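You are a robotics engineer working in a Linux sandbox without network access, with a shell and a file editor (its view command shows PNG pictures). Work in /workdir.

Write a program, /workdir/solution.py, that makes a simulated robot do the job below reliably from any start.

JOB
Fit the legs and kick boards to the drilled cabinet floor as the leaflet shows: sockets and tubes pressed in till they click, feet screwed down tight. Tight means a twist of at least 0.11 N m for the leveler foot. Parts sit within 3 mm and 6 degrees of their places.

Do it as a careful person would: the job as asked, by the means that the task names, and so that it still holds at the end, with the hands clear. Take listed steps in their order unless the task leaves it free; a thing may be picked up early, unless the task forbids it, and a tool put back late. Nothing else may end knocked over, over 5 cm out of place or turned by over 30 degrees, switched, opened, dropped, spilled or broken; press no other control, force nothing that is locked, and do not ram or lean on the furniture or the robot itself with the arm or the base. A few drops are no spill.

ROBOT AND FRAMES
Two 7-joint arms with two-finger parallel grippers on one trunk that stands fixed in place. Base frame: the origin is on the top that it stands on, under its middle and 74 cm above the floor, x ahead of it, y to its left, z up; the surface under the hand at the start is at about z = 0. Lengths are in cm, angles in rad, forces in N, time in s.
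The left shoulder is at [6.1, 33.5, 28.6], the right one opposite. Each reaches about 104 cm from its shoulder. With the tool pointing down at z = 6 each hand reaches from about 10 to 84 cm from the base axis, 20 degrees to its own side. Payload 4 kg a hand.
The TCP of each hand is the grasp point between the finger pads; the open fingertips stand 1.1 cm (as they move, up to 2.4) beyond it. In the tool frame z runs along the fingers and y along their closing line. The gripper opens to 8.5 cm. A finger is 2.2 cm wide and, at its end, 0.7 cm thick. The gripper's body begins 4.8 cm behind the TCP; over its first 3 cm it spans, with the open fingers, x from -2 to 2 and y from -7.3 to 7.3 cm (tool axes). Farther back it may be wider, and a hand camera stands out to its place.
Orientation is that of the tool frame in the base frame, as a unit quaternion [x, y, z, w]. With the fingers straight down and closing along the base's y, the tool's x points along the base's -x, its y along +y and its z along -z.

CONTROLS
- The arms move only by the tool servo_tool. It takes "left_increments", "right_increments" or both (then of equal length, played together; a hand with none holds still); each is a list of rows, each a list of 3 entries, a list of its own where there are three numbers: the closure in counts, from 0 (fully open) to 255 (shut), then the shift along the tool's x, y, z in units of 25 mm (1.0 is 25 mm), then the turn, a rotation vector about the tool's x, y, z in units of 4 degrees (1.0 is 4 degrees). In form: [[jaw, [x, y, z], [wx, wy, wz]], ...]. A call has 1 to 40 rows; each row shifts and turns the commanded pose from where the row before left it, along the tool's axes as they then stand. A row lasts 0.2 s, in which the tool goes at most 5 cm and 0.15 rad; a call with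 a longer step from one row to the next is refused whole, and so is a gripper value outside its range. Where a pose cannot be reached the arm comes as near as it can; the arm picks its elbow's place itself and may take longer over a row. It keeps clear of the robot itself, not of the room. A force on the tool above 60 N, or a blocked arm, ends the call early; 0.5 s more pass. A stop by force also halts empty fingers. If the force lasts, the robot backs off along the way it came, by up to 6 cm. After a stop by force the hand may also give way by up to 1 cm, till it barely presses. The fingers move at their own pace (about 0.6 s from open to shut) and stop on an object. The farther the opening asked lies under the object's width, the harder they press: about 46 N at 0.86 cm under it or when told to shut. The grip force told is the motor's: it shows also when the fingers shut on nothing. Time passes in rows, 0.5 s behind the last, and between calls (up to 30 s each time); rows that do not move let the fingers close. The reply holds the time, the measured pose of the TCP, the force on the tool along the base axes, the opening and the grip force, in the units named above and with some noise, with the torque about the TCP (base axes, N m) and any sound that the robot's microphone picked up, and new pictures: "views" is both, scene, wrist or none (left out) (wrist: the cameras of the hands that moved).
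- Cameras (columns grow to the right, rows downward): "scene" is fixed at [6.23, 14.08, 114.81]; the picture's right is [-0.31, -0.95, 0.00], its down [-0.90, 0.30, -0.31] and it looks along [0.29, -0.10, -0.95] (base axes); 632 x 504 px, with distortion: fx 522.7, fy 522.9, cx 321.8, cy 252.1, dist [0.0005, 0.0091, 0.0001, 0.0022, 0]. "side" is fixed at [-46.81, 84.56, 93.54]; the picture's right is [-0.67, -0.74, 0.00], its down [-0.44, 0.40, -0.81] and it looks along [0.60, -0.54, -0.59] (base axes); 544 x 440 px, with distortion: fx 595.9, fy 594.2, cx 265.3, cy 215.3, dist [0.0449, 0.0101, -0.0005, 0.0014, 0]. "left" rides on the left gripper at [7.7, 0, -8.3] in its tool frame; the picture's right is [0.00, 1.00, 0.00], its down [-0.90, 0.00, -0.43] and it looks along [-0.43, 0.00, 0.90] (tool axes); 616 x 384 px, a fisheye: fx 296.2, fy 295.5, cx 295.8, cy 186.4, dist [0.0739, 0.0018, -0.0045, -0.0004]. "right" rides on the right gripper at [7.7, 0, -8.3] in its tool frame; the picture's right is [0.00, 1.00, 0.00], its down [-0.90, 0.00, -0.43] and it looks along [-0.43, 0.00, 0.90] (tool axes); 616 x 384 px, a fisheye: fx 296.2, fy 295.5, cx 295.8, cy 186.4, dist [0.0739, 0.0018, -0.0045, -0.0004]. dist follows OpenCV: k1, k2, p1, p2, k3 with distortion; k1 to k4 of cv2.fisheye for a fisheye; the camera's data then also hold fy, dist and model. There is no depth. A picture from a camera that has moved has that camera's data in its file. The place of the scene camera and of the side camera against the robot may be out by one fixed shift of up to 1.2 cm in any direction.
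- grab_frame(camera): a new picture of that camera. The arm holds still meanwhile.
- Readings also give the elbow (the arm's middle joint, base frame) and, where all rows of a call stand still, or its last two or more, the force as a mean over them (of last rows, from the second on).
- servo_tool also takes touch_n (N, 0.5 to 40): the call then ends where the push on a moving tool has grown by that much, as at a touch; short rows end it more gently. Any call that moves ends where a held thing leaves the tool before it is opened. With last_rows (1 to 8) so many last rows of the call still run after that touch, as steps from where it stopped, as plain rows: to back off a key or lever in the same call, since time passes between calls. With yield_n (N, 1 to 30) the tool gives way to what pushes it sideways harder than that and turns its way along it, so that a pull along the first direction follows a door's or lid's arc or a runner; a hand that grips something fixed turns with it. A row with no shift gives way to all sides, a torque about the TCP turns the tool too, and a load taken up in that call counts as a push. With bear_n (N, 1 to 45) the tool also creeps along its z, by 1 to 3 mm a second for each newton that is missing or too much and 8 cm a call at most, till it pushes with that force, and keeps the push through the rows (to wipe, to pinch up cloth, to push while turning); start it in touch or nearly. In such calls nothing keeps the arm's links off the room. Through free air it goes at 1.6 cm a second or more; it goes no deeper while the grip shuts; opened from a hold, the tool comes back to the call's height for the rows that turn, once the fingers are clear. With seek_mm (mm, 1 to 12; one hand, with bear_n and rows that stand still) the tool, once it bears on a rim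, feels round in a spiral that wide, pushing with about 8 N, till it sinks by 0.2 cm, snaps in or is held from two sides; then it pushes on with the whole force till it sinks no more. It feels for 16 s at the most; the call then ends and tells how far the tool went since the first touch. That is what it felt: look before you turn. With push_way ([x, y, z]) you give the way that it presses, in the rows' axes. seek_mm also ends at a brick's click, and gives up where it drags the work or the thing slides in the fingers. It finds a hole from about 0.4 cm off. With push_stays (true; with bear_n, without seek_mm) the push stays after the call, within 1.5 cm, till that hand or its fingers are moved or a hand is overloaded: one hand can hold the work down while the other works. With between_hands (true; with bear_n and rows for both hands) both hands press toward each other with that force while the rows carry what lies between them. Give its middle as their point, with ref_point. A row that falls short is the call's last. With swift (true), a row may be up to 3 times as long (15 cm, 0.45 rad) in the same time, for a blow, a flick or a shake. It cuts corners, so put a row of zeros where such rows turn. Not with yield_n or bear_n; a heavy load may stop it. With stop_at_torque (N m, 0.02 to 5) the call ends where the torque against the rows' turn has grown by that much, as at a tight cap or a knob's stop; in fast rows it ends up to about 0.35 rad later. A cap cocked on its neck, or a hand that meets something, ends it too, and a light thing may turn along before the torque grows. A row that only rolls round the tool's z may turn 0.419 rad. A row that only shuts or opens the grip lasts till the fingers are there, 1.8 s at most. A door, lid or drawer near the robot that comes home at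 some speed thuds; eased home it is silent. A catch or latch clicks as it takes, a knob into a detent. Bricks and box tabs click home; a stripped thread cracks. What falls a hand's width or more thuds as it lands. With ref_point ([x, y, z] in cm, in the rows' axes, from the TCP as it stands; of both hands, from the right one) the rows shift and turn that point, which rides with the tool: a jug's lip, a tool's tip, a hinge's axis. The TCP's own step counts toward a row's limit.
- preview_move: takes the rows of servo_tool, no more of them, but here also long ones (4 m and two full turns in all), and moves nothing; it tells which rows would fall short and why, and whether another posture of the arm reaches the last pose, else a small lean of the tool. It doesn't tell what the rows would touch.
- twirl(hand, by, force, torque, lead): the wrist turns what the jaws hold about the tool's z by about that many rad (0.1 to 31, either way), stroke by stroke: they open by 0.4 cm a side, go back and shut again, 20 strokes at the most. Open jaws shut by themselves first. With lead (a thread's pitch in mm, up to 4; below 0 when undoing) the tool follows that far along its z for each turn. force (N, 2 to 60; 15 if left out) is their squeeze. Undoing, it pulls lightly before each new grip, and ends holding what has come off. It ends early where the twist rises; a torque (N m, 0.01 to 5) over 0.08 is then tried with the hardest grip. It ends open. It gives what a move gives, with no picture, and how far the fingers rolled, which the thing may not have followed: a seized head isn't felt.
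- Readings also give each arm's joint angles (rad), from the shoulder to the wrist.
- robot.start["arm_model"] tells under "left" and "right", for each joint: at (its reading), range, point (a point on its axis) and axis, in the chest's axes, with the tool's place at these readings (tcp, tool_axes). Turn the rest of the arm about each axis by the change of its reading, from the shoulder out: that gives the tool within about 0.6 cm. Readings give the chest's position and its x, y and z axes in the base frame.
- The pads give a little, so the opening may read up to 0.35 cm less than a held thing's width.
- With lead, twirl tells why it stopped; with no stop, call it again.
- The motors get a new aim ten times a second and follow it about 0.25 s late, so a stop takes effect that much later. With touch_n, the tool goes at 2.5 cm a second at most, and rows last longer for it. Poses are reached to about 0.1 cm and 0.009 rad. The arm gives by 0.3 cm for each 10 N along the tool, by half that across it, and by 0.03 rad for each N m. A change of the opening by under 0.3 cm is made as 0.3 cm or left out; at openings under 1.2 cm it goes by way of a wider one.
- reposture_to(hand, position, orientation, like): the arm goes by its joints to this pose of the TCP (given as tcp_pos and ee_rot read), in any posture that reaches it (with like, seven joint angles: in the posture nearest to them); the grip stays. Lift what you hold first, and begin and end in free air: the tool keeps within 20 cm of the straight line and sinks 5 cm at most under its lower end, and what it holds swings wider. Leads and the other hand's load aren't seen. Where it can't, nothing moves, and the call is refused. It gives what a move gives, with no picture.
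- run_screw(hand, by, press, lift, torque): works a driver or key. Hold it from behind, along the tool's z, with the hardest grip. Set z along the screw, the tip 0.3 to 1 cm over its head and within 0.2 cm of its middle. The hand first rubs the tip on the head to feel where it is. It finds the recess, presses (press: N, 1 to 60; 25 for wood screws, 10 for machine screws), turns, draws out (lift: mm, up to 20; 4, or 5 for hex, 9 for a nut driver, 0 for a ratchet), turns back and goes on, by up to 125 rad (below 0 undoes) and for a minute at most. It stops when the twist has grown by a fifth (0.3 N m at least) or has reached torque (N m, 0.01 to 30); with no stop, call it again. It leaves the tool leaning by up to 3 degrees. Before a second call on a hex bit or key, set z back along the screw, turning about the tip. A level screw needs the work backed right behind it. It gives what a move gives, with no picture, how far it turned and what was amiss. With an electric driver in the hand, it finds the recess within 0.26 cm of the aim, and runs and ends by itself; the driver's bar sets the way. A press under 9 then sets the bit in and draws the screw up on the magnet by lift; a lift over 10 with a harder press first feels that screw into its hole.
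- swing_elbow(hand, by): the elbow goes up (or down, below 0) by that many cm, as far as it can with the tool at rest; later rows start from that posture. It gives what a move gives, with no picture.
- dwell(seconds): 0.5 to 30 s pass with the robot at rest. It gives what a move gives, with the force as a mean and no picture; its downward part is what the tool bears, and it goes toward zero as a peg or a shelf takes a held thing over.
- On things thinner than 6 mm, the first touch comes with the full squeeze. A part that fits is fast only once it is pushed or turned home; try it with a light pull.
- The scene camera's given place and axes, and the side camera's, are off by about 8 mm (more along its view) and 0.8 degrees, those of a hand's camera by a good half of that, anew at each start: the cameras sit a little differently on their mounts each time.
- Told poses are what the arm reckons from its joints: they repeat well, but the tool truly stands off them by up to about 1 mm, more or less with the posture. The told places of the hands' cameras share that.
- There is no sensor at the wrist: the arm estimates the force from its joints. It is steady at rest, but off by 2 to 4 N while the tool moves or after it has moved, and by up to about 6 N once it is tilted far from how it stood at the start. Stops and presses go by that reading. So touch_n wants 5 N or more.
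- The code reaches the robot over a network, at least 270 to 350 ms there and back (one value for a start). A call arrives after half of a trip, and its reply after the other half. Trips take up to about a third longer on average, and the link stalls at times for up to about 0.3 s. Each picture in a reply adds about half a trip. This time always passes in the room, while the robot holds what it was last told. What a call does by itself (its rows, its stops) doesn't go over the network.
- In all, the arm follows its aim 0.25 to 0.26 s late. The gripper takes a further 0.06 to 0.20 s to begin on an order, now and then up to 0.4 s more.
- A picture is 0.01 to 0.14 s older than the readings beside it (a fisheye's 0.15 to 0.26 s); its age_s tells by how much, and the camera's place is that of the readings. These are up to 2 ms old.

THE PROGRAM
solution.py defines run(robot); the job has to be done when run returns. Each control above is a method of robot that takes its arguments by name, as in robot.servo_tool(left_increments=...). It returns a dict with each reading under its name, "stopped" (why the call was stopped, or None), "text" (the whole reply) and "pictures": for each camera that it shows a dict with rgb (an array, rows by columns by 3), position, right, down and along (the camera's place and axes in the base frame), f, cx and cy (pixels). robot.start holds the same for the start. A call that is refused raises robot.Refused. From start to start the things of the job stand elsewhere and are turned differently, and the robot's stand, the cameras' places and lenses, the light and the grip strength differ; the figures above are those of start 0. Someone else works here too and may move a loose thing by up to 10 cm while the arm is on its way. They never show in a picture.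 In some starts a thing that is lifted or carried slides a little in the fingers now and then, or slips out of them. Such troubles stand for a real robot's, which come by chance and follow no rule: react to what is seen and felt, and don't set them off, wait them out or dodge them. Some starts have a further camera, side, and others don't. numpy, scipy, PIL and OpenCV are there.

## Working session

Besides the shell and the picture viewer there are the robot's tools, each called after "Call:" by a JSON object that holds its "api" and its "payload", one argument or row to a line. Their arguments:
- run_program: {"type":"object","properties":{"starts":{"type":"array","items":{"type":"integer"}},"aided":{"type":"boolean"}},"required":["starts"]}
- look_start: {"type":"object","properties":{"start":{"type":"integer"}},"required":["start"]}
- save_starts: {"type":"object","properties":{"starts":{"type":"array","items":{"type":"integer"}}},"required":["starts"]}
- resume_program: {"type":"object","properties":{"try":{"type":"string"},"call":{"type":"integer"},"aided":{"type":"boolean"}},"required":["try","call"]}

Start 0 reads:
t: 0.0
left_tcp_pos: [53.85, 7.58, 30.16]
left_ee_rot: [0.0, 1.0, 0.0, 0.0]
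left_contact_force: [0.0, 0.0, 0.0]
left_wrist_torque: [0.0, 0.0, 0.0]
left_gripper_width: 8.51
left_grasp_force: 0.0
left_joint angles: [0.241, 0.625, -0.503, 1.073, 0.286, 1.508, 2.463]
left_elbow: [29.79, 27.79, 62.91]
right_tcp_pos: [37.43, -26.71, 34.04]
right_ee_rot: [0.0, 1.0, 0.0, 0.0]
right_contact_force: [0.0, 0.0, 0.0]
right_wrist_torque: [0.0, 0.0, 0.0]
right_gripper_width: 8.51
right_grasp_force: 0.1
right_joint angles: [2.089, -0.545, 1.278, 1.752, 0.518, 1.564, 2.279]
right_elbow: [17.4, -51.0, 64.9]
chest position: [-0.02, -0.01, 28.59]
chest axes: [[1.0, 0.0, 0.0], [0.0, 1.0, 0.0], [0.0, 0.0, 1.0]]
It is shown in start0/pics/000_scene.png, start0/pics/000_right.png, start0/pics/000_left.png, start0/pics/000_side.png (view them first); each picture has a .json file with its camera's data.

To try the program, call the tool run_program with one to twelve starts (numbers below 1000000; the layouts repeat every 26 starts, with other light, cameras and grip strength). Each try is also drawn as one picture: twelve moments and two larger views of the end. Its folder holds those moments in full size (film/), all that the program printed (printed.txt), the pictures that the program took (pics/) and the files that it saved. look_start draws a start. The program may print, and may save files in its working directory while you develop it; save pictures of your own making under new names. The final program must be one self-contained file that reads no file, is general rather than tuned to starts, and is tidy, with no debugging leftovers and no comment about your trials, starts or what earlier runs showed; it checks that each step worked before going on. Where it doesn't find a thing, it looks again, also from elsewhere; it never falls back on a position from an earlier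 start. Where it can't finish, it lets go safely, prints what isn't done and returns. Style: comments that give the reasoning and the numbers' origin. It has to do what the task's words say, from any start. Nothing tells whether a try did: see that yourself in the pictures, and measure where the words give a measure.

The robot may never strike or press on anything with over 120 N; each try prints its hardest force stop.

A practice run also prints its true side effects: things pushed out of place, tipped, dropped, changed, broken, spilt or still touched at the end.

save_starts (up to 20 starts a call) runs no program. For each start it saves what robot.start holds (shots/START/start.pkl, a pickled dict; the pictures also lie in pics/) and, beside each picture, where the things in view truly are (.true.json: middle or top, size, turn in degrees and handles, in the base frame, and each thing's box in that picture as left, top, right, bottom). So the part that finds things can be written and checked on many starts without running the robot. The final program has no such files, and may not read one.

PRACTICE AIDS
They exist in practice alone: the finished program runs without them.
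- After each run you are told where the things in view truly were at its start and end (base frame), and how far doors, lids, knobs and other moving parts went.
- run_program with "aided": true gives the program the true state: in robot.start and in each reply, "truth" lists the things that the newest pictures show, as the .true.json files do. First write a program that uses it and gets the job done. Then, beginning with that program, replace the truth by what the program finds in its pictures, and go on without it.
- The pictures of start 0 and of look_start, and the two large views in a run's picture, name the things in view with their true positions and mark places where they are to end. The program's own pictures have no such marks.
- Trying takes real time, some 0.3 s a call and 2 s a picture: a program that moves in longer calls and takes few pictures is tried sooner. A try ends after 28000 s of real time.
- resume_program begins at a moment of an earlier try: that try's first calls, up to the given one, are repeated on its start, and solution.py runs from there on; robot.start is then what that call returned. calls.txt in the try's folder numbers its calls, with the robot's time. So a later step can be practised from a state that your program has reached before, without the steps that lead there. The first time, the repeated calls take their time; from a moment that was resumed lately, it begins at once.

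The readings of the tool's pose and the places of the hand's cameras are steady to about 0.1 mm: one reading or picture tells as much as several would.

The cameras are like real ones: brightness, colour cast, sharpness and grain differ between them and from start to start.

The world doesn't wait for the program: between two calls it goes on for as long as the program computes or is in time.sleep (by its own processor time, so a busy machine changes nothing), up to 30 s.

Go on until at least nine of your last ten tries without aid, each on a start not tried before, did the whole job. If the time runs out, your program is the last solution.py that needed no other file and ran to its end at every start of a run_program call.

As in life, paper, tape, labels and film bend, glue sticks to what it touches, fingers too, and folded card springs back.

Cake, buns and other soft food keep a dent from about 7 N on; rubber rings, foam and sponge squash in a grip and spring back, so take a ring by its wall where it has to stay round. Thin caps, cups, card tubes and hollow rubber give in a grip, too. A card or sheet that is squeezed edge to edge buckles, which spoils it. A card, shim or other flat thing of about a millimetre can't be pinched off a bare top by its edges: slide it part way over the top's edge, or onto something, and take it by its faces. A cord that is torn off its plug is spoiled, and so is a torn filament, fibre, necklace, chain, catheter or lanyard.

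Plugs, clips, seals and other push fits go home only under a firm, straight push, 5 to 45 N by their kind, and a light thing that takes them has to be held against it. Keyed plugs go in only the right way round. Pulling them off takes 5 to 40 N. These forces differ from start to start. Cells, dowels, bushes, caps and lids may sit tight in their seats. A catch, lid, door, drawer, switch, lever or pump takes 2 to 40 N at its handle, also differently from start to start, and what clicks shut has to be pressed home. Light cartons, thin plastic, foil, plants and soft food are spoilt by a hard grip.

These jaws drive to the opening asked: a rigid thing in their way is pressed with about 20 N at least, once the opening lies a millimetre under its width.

```bash
cd /workdir; ls -laR . | head -50; for f in start0/pics/*.json; do echo $f; cat $f; echo; done; nproc; free -g; python3 --version
```

```text
.:
total 16
drwxr-xr-x  4 agent agent 4096 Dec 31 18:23 .
drwxr-xr-x 22 root  root  4096 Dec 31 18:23 ..
drwxr-xr-x  2 agent agent 4096 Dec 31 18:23 pics
drwxr-xr-x  3 agent agent 4096 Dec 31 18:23 start0

./pics:
total 8
drwxr-xr-x 2 agent agent 4096 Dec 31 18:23 .
drwxr-xr-x 4 agent agent 4096 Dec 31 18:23 ..

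./start0:
total 12
drwxr-xr-x 3 agent agent 4096 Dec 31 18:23 .
drwxr-xr-x 4 agent agent 4096 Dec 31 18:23 ..
drwxr-xr-x 2 agent agent 4096 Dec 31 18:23 pics

./start0/pics:
total 1528
drwxr-xr-x 2 agent agent   4096 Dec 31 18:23 .
drwxr-xr-x 3 agent agent   4096 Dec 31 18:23 ..
-rw-r--r-- 1 agent agent    269 Jan  1  1970 000_left.json
-rw-r--r-- 1 agent agent 342024 Jan  1  1970 000_left.png
-rw-r--r-- 1 agent agent    272 Jan  1  1970 000_right.json
-rw-r--r-- 1 agent agent 352424 Jan  1  1970 000_right.png
-rw-r--r-- 1 agent agent    273 Jan  1  1970 000_scene.json
-rw-r--r-- 1 agent agent 441163 Jan  1  1970 000_scene.png
-rw-r--r-- 1 agent agent    272 Jan  1  1970 000_side.json
-rw-r--r-- 1 agent agent 395013 Jan  1  1970 000_side.png
start0/pics/000_left.json
{"position": [46.12, 7.54, 38.47], "right": [-0.0003, 1.0, -0.0017], "down": [0.9031, 0.001, 0.4295], "along": [0.4295, -0.0014, -0.9031], "f": 296.2, "cx": 295.8, "cy": 186.4, "fy": 295.5, "dist": [0.0739, 0.0018, -0.0045, -0.0004], "model": "fisheye", "age_s": 0.176}
start0/pics/000_right.json
{"position": [29.76, -26.71, 42.29], "right": [-0.0003, 1.0, -0.0009], "down": [0.9029, 0.0006, 0.4299], "along": [0.4299, -0.0007, -0.9029], "f": 296.2, "cx": 295.8, "cy": 186.4, "fy": 295.5, "dist": [0.0739, 0.0018, -0.0045, -0.0004], "model": "fisheye", "age_s": 0.234}
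start0/pics/000_scene.json
{"position": [6.23, 14.08, 114.81], "right": [-0.3129, -0.9498, 0.0], "down": [-0.9028, 0.2975, -0.3105], "along": [0.2949, -0.0972, -0.9506], "f": 522.7, "cx": 321.8, "cy": 252.1, "fy": 522.9, "dist": [0.0005, 0.0091, 0.0001, 0.0022, 0], "model": "radial", "age_s": 0.039}
start0/pics/000_side.json
{"position": [-46.81, 84.56, 93.54], "right": [-0.67, -0.7424, 0.0], "down": [-0.4386, 0.3958, -0.8068], "along": [0.599, -0.5406, -0.5908], "f": 595.9, "cx": 265.3, "cy": 215.3, "fy": 594.2, "dist": [0.0449, 0.0101, -0.0005, 0.0014, 0], "model": "radial", "age_s": 0.034}
2
               total        used        free      shared  buff/cache   available
Mem:               3           0           3           0           0           3
Swap:              0           0           0
Python 3.13.15
```

View /workdir/start0/pics/000_scene.png

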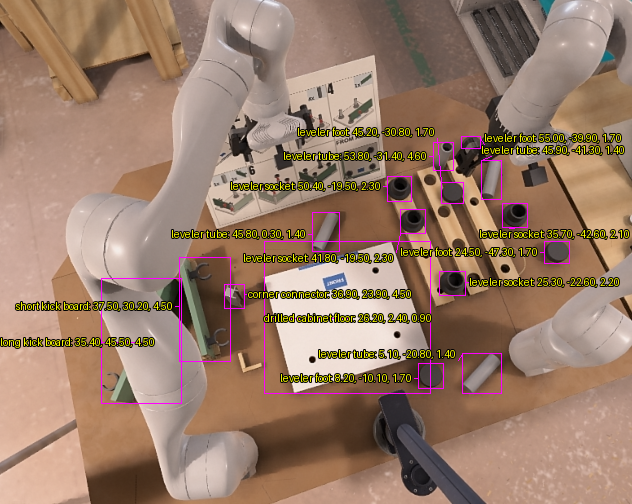

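View /workdir/start0/pics/000_right.png

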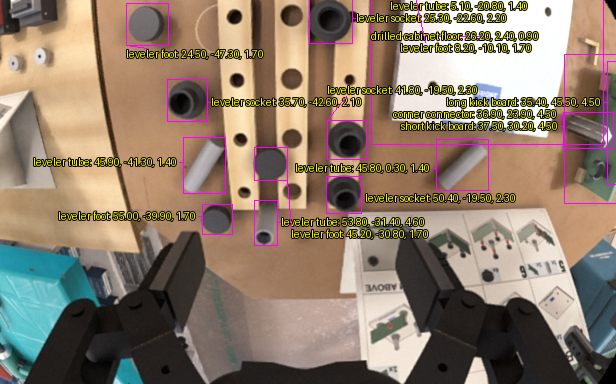

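View /workdir/start0/pics/000_left.png

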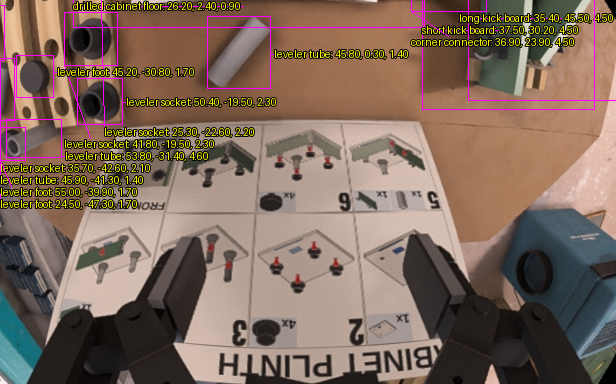

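View /workdir/start0/pics/000_side.png

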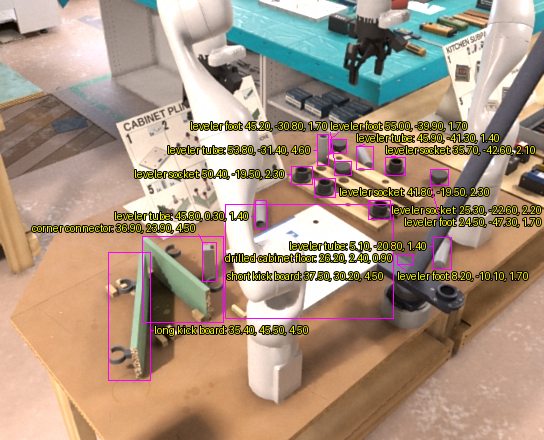

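Call:
{"api": "save_starts", "payload": {
  "starts": [0,1,2,3,4,5,6,7,8,9,10,11,12]
}}

```text
shots/0: start.pkl, pics/000_scene.true.json, pics/000_right.true.json, pics/000_left.true.json, pics/000_side.true.json
shots/1: start.pkl, pics/000_scene.true.json, pics/000_right.true.json, pics/000_left.true.json, pics/000_side.true.json
shots/2: start.pkl, pics/000_scene.true.json, pics/000_right.true.json, pics/000_left.true.json, pics/000_side.true.json
shots/3: start.pkl, pics/000_scene.true.json, pics/000_right.true.json, pics/000_left.true.json, pics/000_side.true.json
shots/4: start.pkl, pics/000_scene.true.json, pics/000_right.true.json, pics/000_left.true.json, pics/000_side.true.json
shots/5: start.pkl, pics/000_scene.true.json, pics/000_right.true.json, pics/000_left.true.json, pics/000_side.true.json
shots/6: start.pkl, pics/000_scene.true.json, pics/000_right.true.json, pics/000_left.true.json, pics/000_side.true.json
shots/7: start.pkl, pics/000_scene.true.json, pics/000_right.true.json, pics/000_left.true.json, pics/000_side.true.json
shots/8: start.pkl, pics/000_scene.true.json, pics/000_right.true.json, pics/000_left.true.json, pics/000_side.true.json
shots/9: start.pkl, pics/000_scene.true.json, pics/000_right.true.json, pics/000_left.true.json, pics/000_side.true.json
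shots/10: start.pkl, pics/000_scene.true.json, pics/000_right.true.json, pics/000_left.true.json, pics/000_side.true.json
shots/11: start.pkl, pics/000_scene.true.json, pics/000_right.true.json, pics/000_left.true.json, pics/000_side.true.json
shots/12: start.pkl, pics/000_scene.true.json, pics/000_right.true.json, pics/000_left.true.json, pics/000_side.true.json
```

Call:
{"api": "save_starts", "payload": {
  "starts": [13,14,15,16,17,18,19,20,21,22,23,24,25]
}}

```text
shots/13: start.pkl, pics/000_scene.true.json, pics/000_right.true.json, pics/000_left.true.json, pics/000_side.true.json
shots/14: start.pkl, pics/000_scene.true.json, pics/000_right.true.json, pics/000_left.true.json, pics/000_side.true.json
shots/15: start.pkl, pics/000_scene.true.json, pics/000_right.true.json, pics/000_left.true.json, pics/000_side.true.json
shots/16: start.pkl, pics/000_scene.true.json, pics/000_right.true.json, pics/000_left.true.json, pics/000_side.true.json
shots/17: start.pkl, pics/000_scene.true.json, pics/000_right.true.json, pics/000_left.true.json, pics/000_side.true.json
shots/18: start.pkl, pics/000_scene.true.json, pics/000_right.true.json, pics/000_left.true.json, pics/000_side.true.json
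shots/19: start.pkl, pics/000_scene.true.json, pics/000_right.true.json, pics/000_left.true.json, pics/000_side.true.json
shots/20: start.pkl, pics/000_scene.true.json, pics/000_right.true.json, pics/000_left.true.json, pics/000_side.true.json
shots/21: start.pkl, pics/000_scene.true.json, pics/000_right.true.json, pics/000_left.true.json, pics/000_side.true.json
shots/22: start.pkl, pics/000_scene.true.json, pics/000_right.true.json, pics/000_left.true.json, pics/000_side.true.json
shots/23: start.pkl, pics/000_scene.true.json, pics/000_right.true.json, pics/000_left.true.json, pics/000_side.true.json
shots/24: start.pkl, pics/000_scene.true.json, pics/000_right.true.json, pics/000_left.true.json, pics/000_side.true.json
shots/25: start.pkl, pics/000_scene.true.json, pics/000_right.true.json, pics/000_left.true.json, pics/000_side.true.json
```

```bash
cd /workdir; ls shots/0 shots/0/pics; cat shots/0/pics/000_scene.true.json; python3 -c "
import pickle
s=pickle.load(open('shots/0/start.pkl','rb'))
for k,v in s.items():
    if k=='pictures':
        for c,p in v.items(): print(c,{a:(b if a!='rgb' else b.shape) for a,b in p.items()})
    else: print(k,v)
"
```

```text
shots/0:
pics
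start.pkl

shots/0/pics:
000_left.json
000_left.png
000_left.true.json
000_right.json
000_right.png
000_right.true.json
000_scene.json
000_scene.png
000_scene.true.json
000_side.json
000_side.png
000_side.true.json
{"time_s": 0.0, "things": [{"name": "drilled cabinet floor", "centre": [26.2, 2.4, 0.9], "size": [30.0, 26.0, 1.8], "yaw": 88.0, "tilt": 0, "foot_top_z": [0.0, 1.8], "box": [264, 241, 430, 393]}, {"name": "long kick board", "centre": [35.4, 45.5, 4.5], "size": [27.2, 5.9, 9.0], "yaw": -36.0, "tilt": 0, "foot_top_z": [0.0, 9.0], "box": [101, 278, 181, 403]}, {"name": "short kick board", "centre": [37.5, 30.2, 4.5], "size": [23.2, 5.9, 9.0], "yaw": 180.0, "tilt": 0, "foot_top_z": [0.0, 9.0], "box": [179, 257, 230, 361]}, {"name": "corner connector", "centre": [36.9, 23.9, 4.5], "size": [2.6, 2.6, 9.0], "yaw": -124.0, "tilt": 0, "foot_top_z": [0.0, 9.0], "box": [224, 284, 244, 308]}, {"name": "leveler socket", "centre": [25.3, -22.6, 2.2], "size": [5.6, 5.6, 4.2], "yaw": 46.0, "tilt": 4, "foot_top_z": [-0.1, 4.6], "box": [439, 271, 465, 295]}, {"name": "leveler socket", "centre": [35.7, -42.6, 2.1], "size": [5.6, 5.6, 4.2], "yaw": 89.0, "tilt": 0, "foot_top_z": [0.0, 4.2], "box": [502, 203, 527, 227]}, {"name": "leveler socket", "centre": [41.8, -19.5, 2.3], "size": [5.6, 5.6, 4.2], "yaw": -90.0, "tilt": 0, "foot_top_z": [0.2, 4.4], "box": [400, 209, 425, 233]}, {"name": "leveler socket", "centre": [50.4, -19.5, 2.3], "size": [5.6, 5.6, 4.2], "yaw": -90.0, "tilt": 0, "foot_top_z": [0.2, 4.4], "box": [387, 176, 411, 201]}, {"name": "leveler tube", "centre": [5.1, -20.8, 1.4], "size": [2.8, 2.8, 9.1], "yaw": -64.0, "tilt": 90, "foot_top_z": [0.0, 2.8], "box": [462, 353, 501, 393]}, {"name": "leveler tube", "centre": [45.8, 0.3, 1.4], "size": [2.8, 2.8, 9.1], "yaw":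 138.0, "tilt": 90, "foot_top_z": [0.0, 2.8], "box": [312, 212, 339, 251]}, {"name": "leveler tube", "centre": [45.9, -41.3, 1.4], "size": [2.8, 2.8, 9.1], "yaw": -36.0, "tilt": 90, "foot_top_z": [0.0, 2.8], "box": [481, 160, 501, 199]}, {"name": "leveler tube", "centre": [53.8, -31.4, 4.6], "size": [2.8, 2.8, 9.1], "yaw": 49.0, "tilt": 0, "foot_top_z": [0.0, 9.1], "box": [433, 142, 453, 170]}, {"name": "leveler foot", "centre": [55.0, -39.9, 1.7], "size": [4.8, 4.8, 3.4], "yaw": -106.0, "tilt": 0, "foot_top_z": [0.0, 3.4], "box": [461, 136, 480, 148]}, {"name": "leveler foot", "centre": [45.2, -30.8, 1.7], "size": [4.8, 4.8, 3.4], "yaw": 144.0, "tilt": 4, "foot_top_z": [-0.2, 3.6], "box": [441, 182, 463, 203]}, {"name": "leveler foot", "centre": [8.2, -10.1, 1.7], "size": [4.8, 4.8, 3.4], "yaw": -164.0, "tilt": 0, "foot_top_z": [0.0, 3.4], "box": [418, 363, 443, 388]}, {"name": "leveler foot", "centre": [24.5, -47.3, 1.7], "size": [4.8, 4.8, 3.4], "yaw": 69.0, "tilt": 0, "foot_top_z": [0.0, 3.4], "box": [544, 241, 569, 263]}]}stopped None
text t: 0.0
left_tcp_pos: [53.85, 7.58, 30.16]
left_ee_rot: [0.0, 1.0, 0.0, 0.0]
left_contact_force: [0.0, 0.0, 0.0]
left_wrist_torque: [0.0, 0.0, 0.0]
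left_gripper_width: 8.51
left_grasp_force: 0.0
left_joint angles: [0.241, 0.625, -0.503, 1.073, 0.286, 1.508, 2.463]
left_elbow: [29.79, 27.79, 62.91]
right_tcp_pos: [37.43, -26.71, 34.04]
right_ee_rot: [0.0, 1.0, 0.0, 0.0]
right_contact_force: [0.0, 0.0, 0.0]
right_wrist_torque: [0.0, 0.0, 0.0]
right_gripper_width: 8.51
right_grasp_force: 0.1
right_joint angles: [2.089, -0.545, 1.278, 1.752, 0.518, 1.564, 2.279]
right_elbow: [17.4, -51.0, 64.9]
chest position: [-0.02, -0.01, 28.59]
chest axes: [[1.0, 0.0, 0.0], [0.0, 1.0, 0.0], [0.0, 0.0, 1.0]]
t 0.0
left_tcp_pos [53.85, 7.58, 30.16]
left_ee_rot [0.0, 1.0, 0.0, 0.0]
left_contact_force [0.0, 0.0, 0.0]
left_wrist_torque [0.0, 0.0, 0.0]
left_gripper_width 8.51
left_grasp_force 0.0
left_joint angles [0.241, 0.625, -0.503, 1.073, 0.286, 1.508, 2.463]
left_elbow [29.79, 27.79, 62.91]
right_tcp_pos [37.43, -26.71, 34.04]
right_ee_rot [0.0, 1.0, 0.0, 0.0]
right_contact_force [0.0, 0.0, 0.0]
right_wrist_torque [0.0, 0.0, 0.0]
right_gripper_width 8.51
right_grasp_force 0.1
right_joint angles [2.089, -0.545, 1.278, 1.752, 0.518, 1.564, 2.279]
right_elbow [17.4, -51.0, 64.9]
chest position [-0.02, -0.01, 28.59]
chest axes [[1.0, 0.0, 0.0], [0.0, 1.0, 0.0], [0.0, 0.0, 1.0]]
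scene {'position': array([  6.23,  14.08, 114.81]), 'right': array([-0.3129, -0.9498,  0.    ]), 'down': array([-0.9028,  0.2975, -0.3105]), 'along': array([ 0.2949, -0.0972, -0.9506]), 'f': 522.7, 'cx': 321.8, 'cy': 252.1, 'fy': 522.9, 'dist': array([0.0005, 0.0091, 0.0001, 0.0022, 0.    ]), 'model': 'radial', 'age_s': 0.039, 'rgb': (504, 632, 3)}
right {'position': array([ 29.76, -26.71,  42.29]), 'right': array([-3.e-04,  1.e+00, -9.e-04]), 'down': array([9.029e-01, 6.000e-04, 4.299e-01]), 'along': array([ 4.299e-01, -7.000e-04, -9.029e-01]), 'f': 296.2, 'cx': 295.8, 'cy': 186.4, 'fy': 295.5, 'dist': array([ 0.0739,  0.0018, -0.0045, -0.0004]), 'model': 'fisheye', 'age_s': 0.234, 'rgb': (384, 616, 3)}
left {'position': array([46.12,  7.54, 38.47]), 'right': array([-3.0e-04,  1.0e+00, -1.7e-03]), 'down': array([0.9031, 0.001 , 0.4295]), 'along': array([ 0.4295, -0.0014, -0.9031]), 'f': 296.2, 'cx': 295.8, 'cy': 186.4, 'fy': 295.5, 'dist': array([ 0.0739,  0.0018, -0.0045, -0.0004]), 'model': 'fisheye', 'age_s': 0.176, 'rgb': (384, 616, 3)}
side {'position': array([-46.81,  84.56,  93.54]), 'right': array([-0.67  , -0.7424,  0.    ]), 'down': array([-0.4386,  0.3958, -0.8068]), 'along': array([ 0.599 , -0.5406, -0.5908]), 'f': 595.9, 'cx': 265.3, 'cy': 215.3, 'fy': 594.2, 'dist': array([ 0.0449,  0.0101, -0.0005,  0.0014,  0.    ]), 'model': 'radial', 'age_s': 0.034, 'rgb': (440, 544, 3)}
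arm_model {'left': {'at': [0.24086, 0.62448, -0.50265, 1.07268, 0.28588, 1.50779, 2.46196], 'range': [[-3.05433, 3.05433], [-2.19911, 2.19911], [-3.05433, 3.05433], [0.03491, 2.53073], [-3.05433, 3.05433], [-2.04204, 2.04204], [-3.05433, 3.05433]], 'point': [[6.0, 33.0, -12.83], [6.13, 33.52, 0.0], [18.22, 31.21, 17.07], [29.79, 27.79, 34.32], [45.61, 14.24, 33.2], [53.83, 7.59, 32.53], [53.82, 7.57, 15.79]], 'axis': [[0.0, 0.0, -1.0], [0.2386, 0.9711, 0.0], [0.5678, -0.1395, 0.8113], [0.5887, 0.7577, -0.2817], [0.7768, -0.6267, -0.0625], [0.6279, 0.7783, -0.0002], [0.0002, -0.0004, -1.0]], 'slides': [False, False, False, False, False, False, False], 'tcp': [53.82, 7.56, 1.58], 'tool_axes': [[-1.0, -0.0007, -0.0002], [-0.0007, 1.0, -0.0004], [0.0002, -0.0004, -1.0]]}, 'right': {'at': [2.08951, -0.54437, 1.27688, 1.75231, 0.51871, 1.56329, 2.2794], 'range': [[-3.05433, 3.05433], [-2.19911, 2.19911], [-3.05433, 3.05433], [0.03491, 2.53073], [-3.05433, 3.05433], [-2.04204, 2.04204], [-3.05433, 3.05433]], 'point': [[6.0, -33.0, -12.83], [6.47, -32.73, 0.0], [12.42, -41.88, 18.0], [17.4, -50.98, 36.31], [30.54, -34.79, 36.49], [37.42, -26.73, 36.41], [37.41, -26.71, 19.67]], 'axis': [[0.0, 0.0, 1.0], [-0.8685, -0.4957, 0.0], [-0.2567, 0.4498, -0.8554], [-0.6575, 0.5675, 0.4957], [-0.6504, -0.7596, 0.0069], [-0.7596, 0.6504, -0.0001], [-0.0004, -0.0004, 1.0]], 'slides': [False, False, False, False, False, False, False], 'tcp': [37.42, -26.71, 5.46], 'tool_axes': [[-1.0, -0.0005, -0.0004], [-0.0005, 1.0, 0.0004], [0.0004, 0.0004, -1.0]]}}
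```

```bash
cd /workdir; mkdir -p v; python3 -c "
import pickle,cv2,numpy as np
s=pickle.load(open('shots/0/start.pkl','rb'))
for c,p in s['pictures'].items():
    im=cv2.cvtColor(p['rgb'],cv2.COLOR_RGB2BGR)
    cv2.imwrite(f'v/s0_{c}.png',cv2.resize(im,None,fx=2.4,fy=2.4,interpolation=cv2.INTER_CUBIC))
im=cv2.cvtColor(s['pictures']['left']['rgb'],cv2.COLOR_RGB2BGR)[::-1,::-1]
cv2.imwrite('v/leaf.png',cv2.resize(im[0:280,120:580],None,fx=3.4,fy=3.4,interpolation=cv2.INTER_CUBIC))
"
```

```text
(no output)
```

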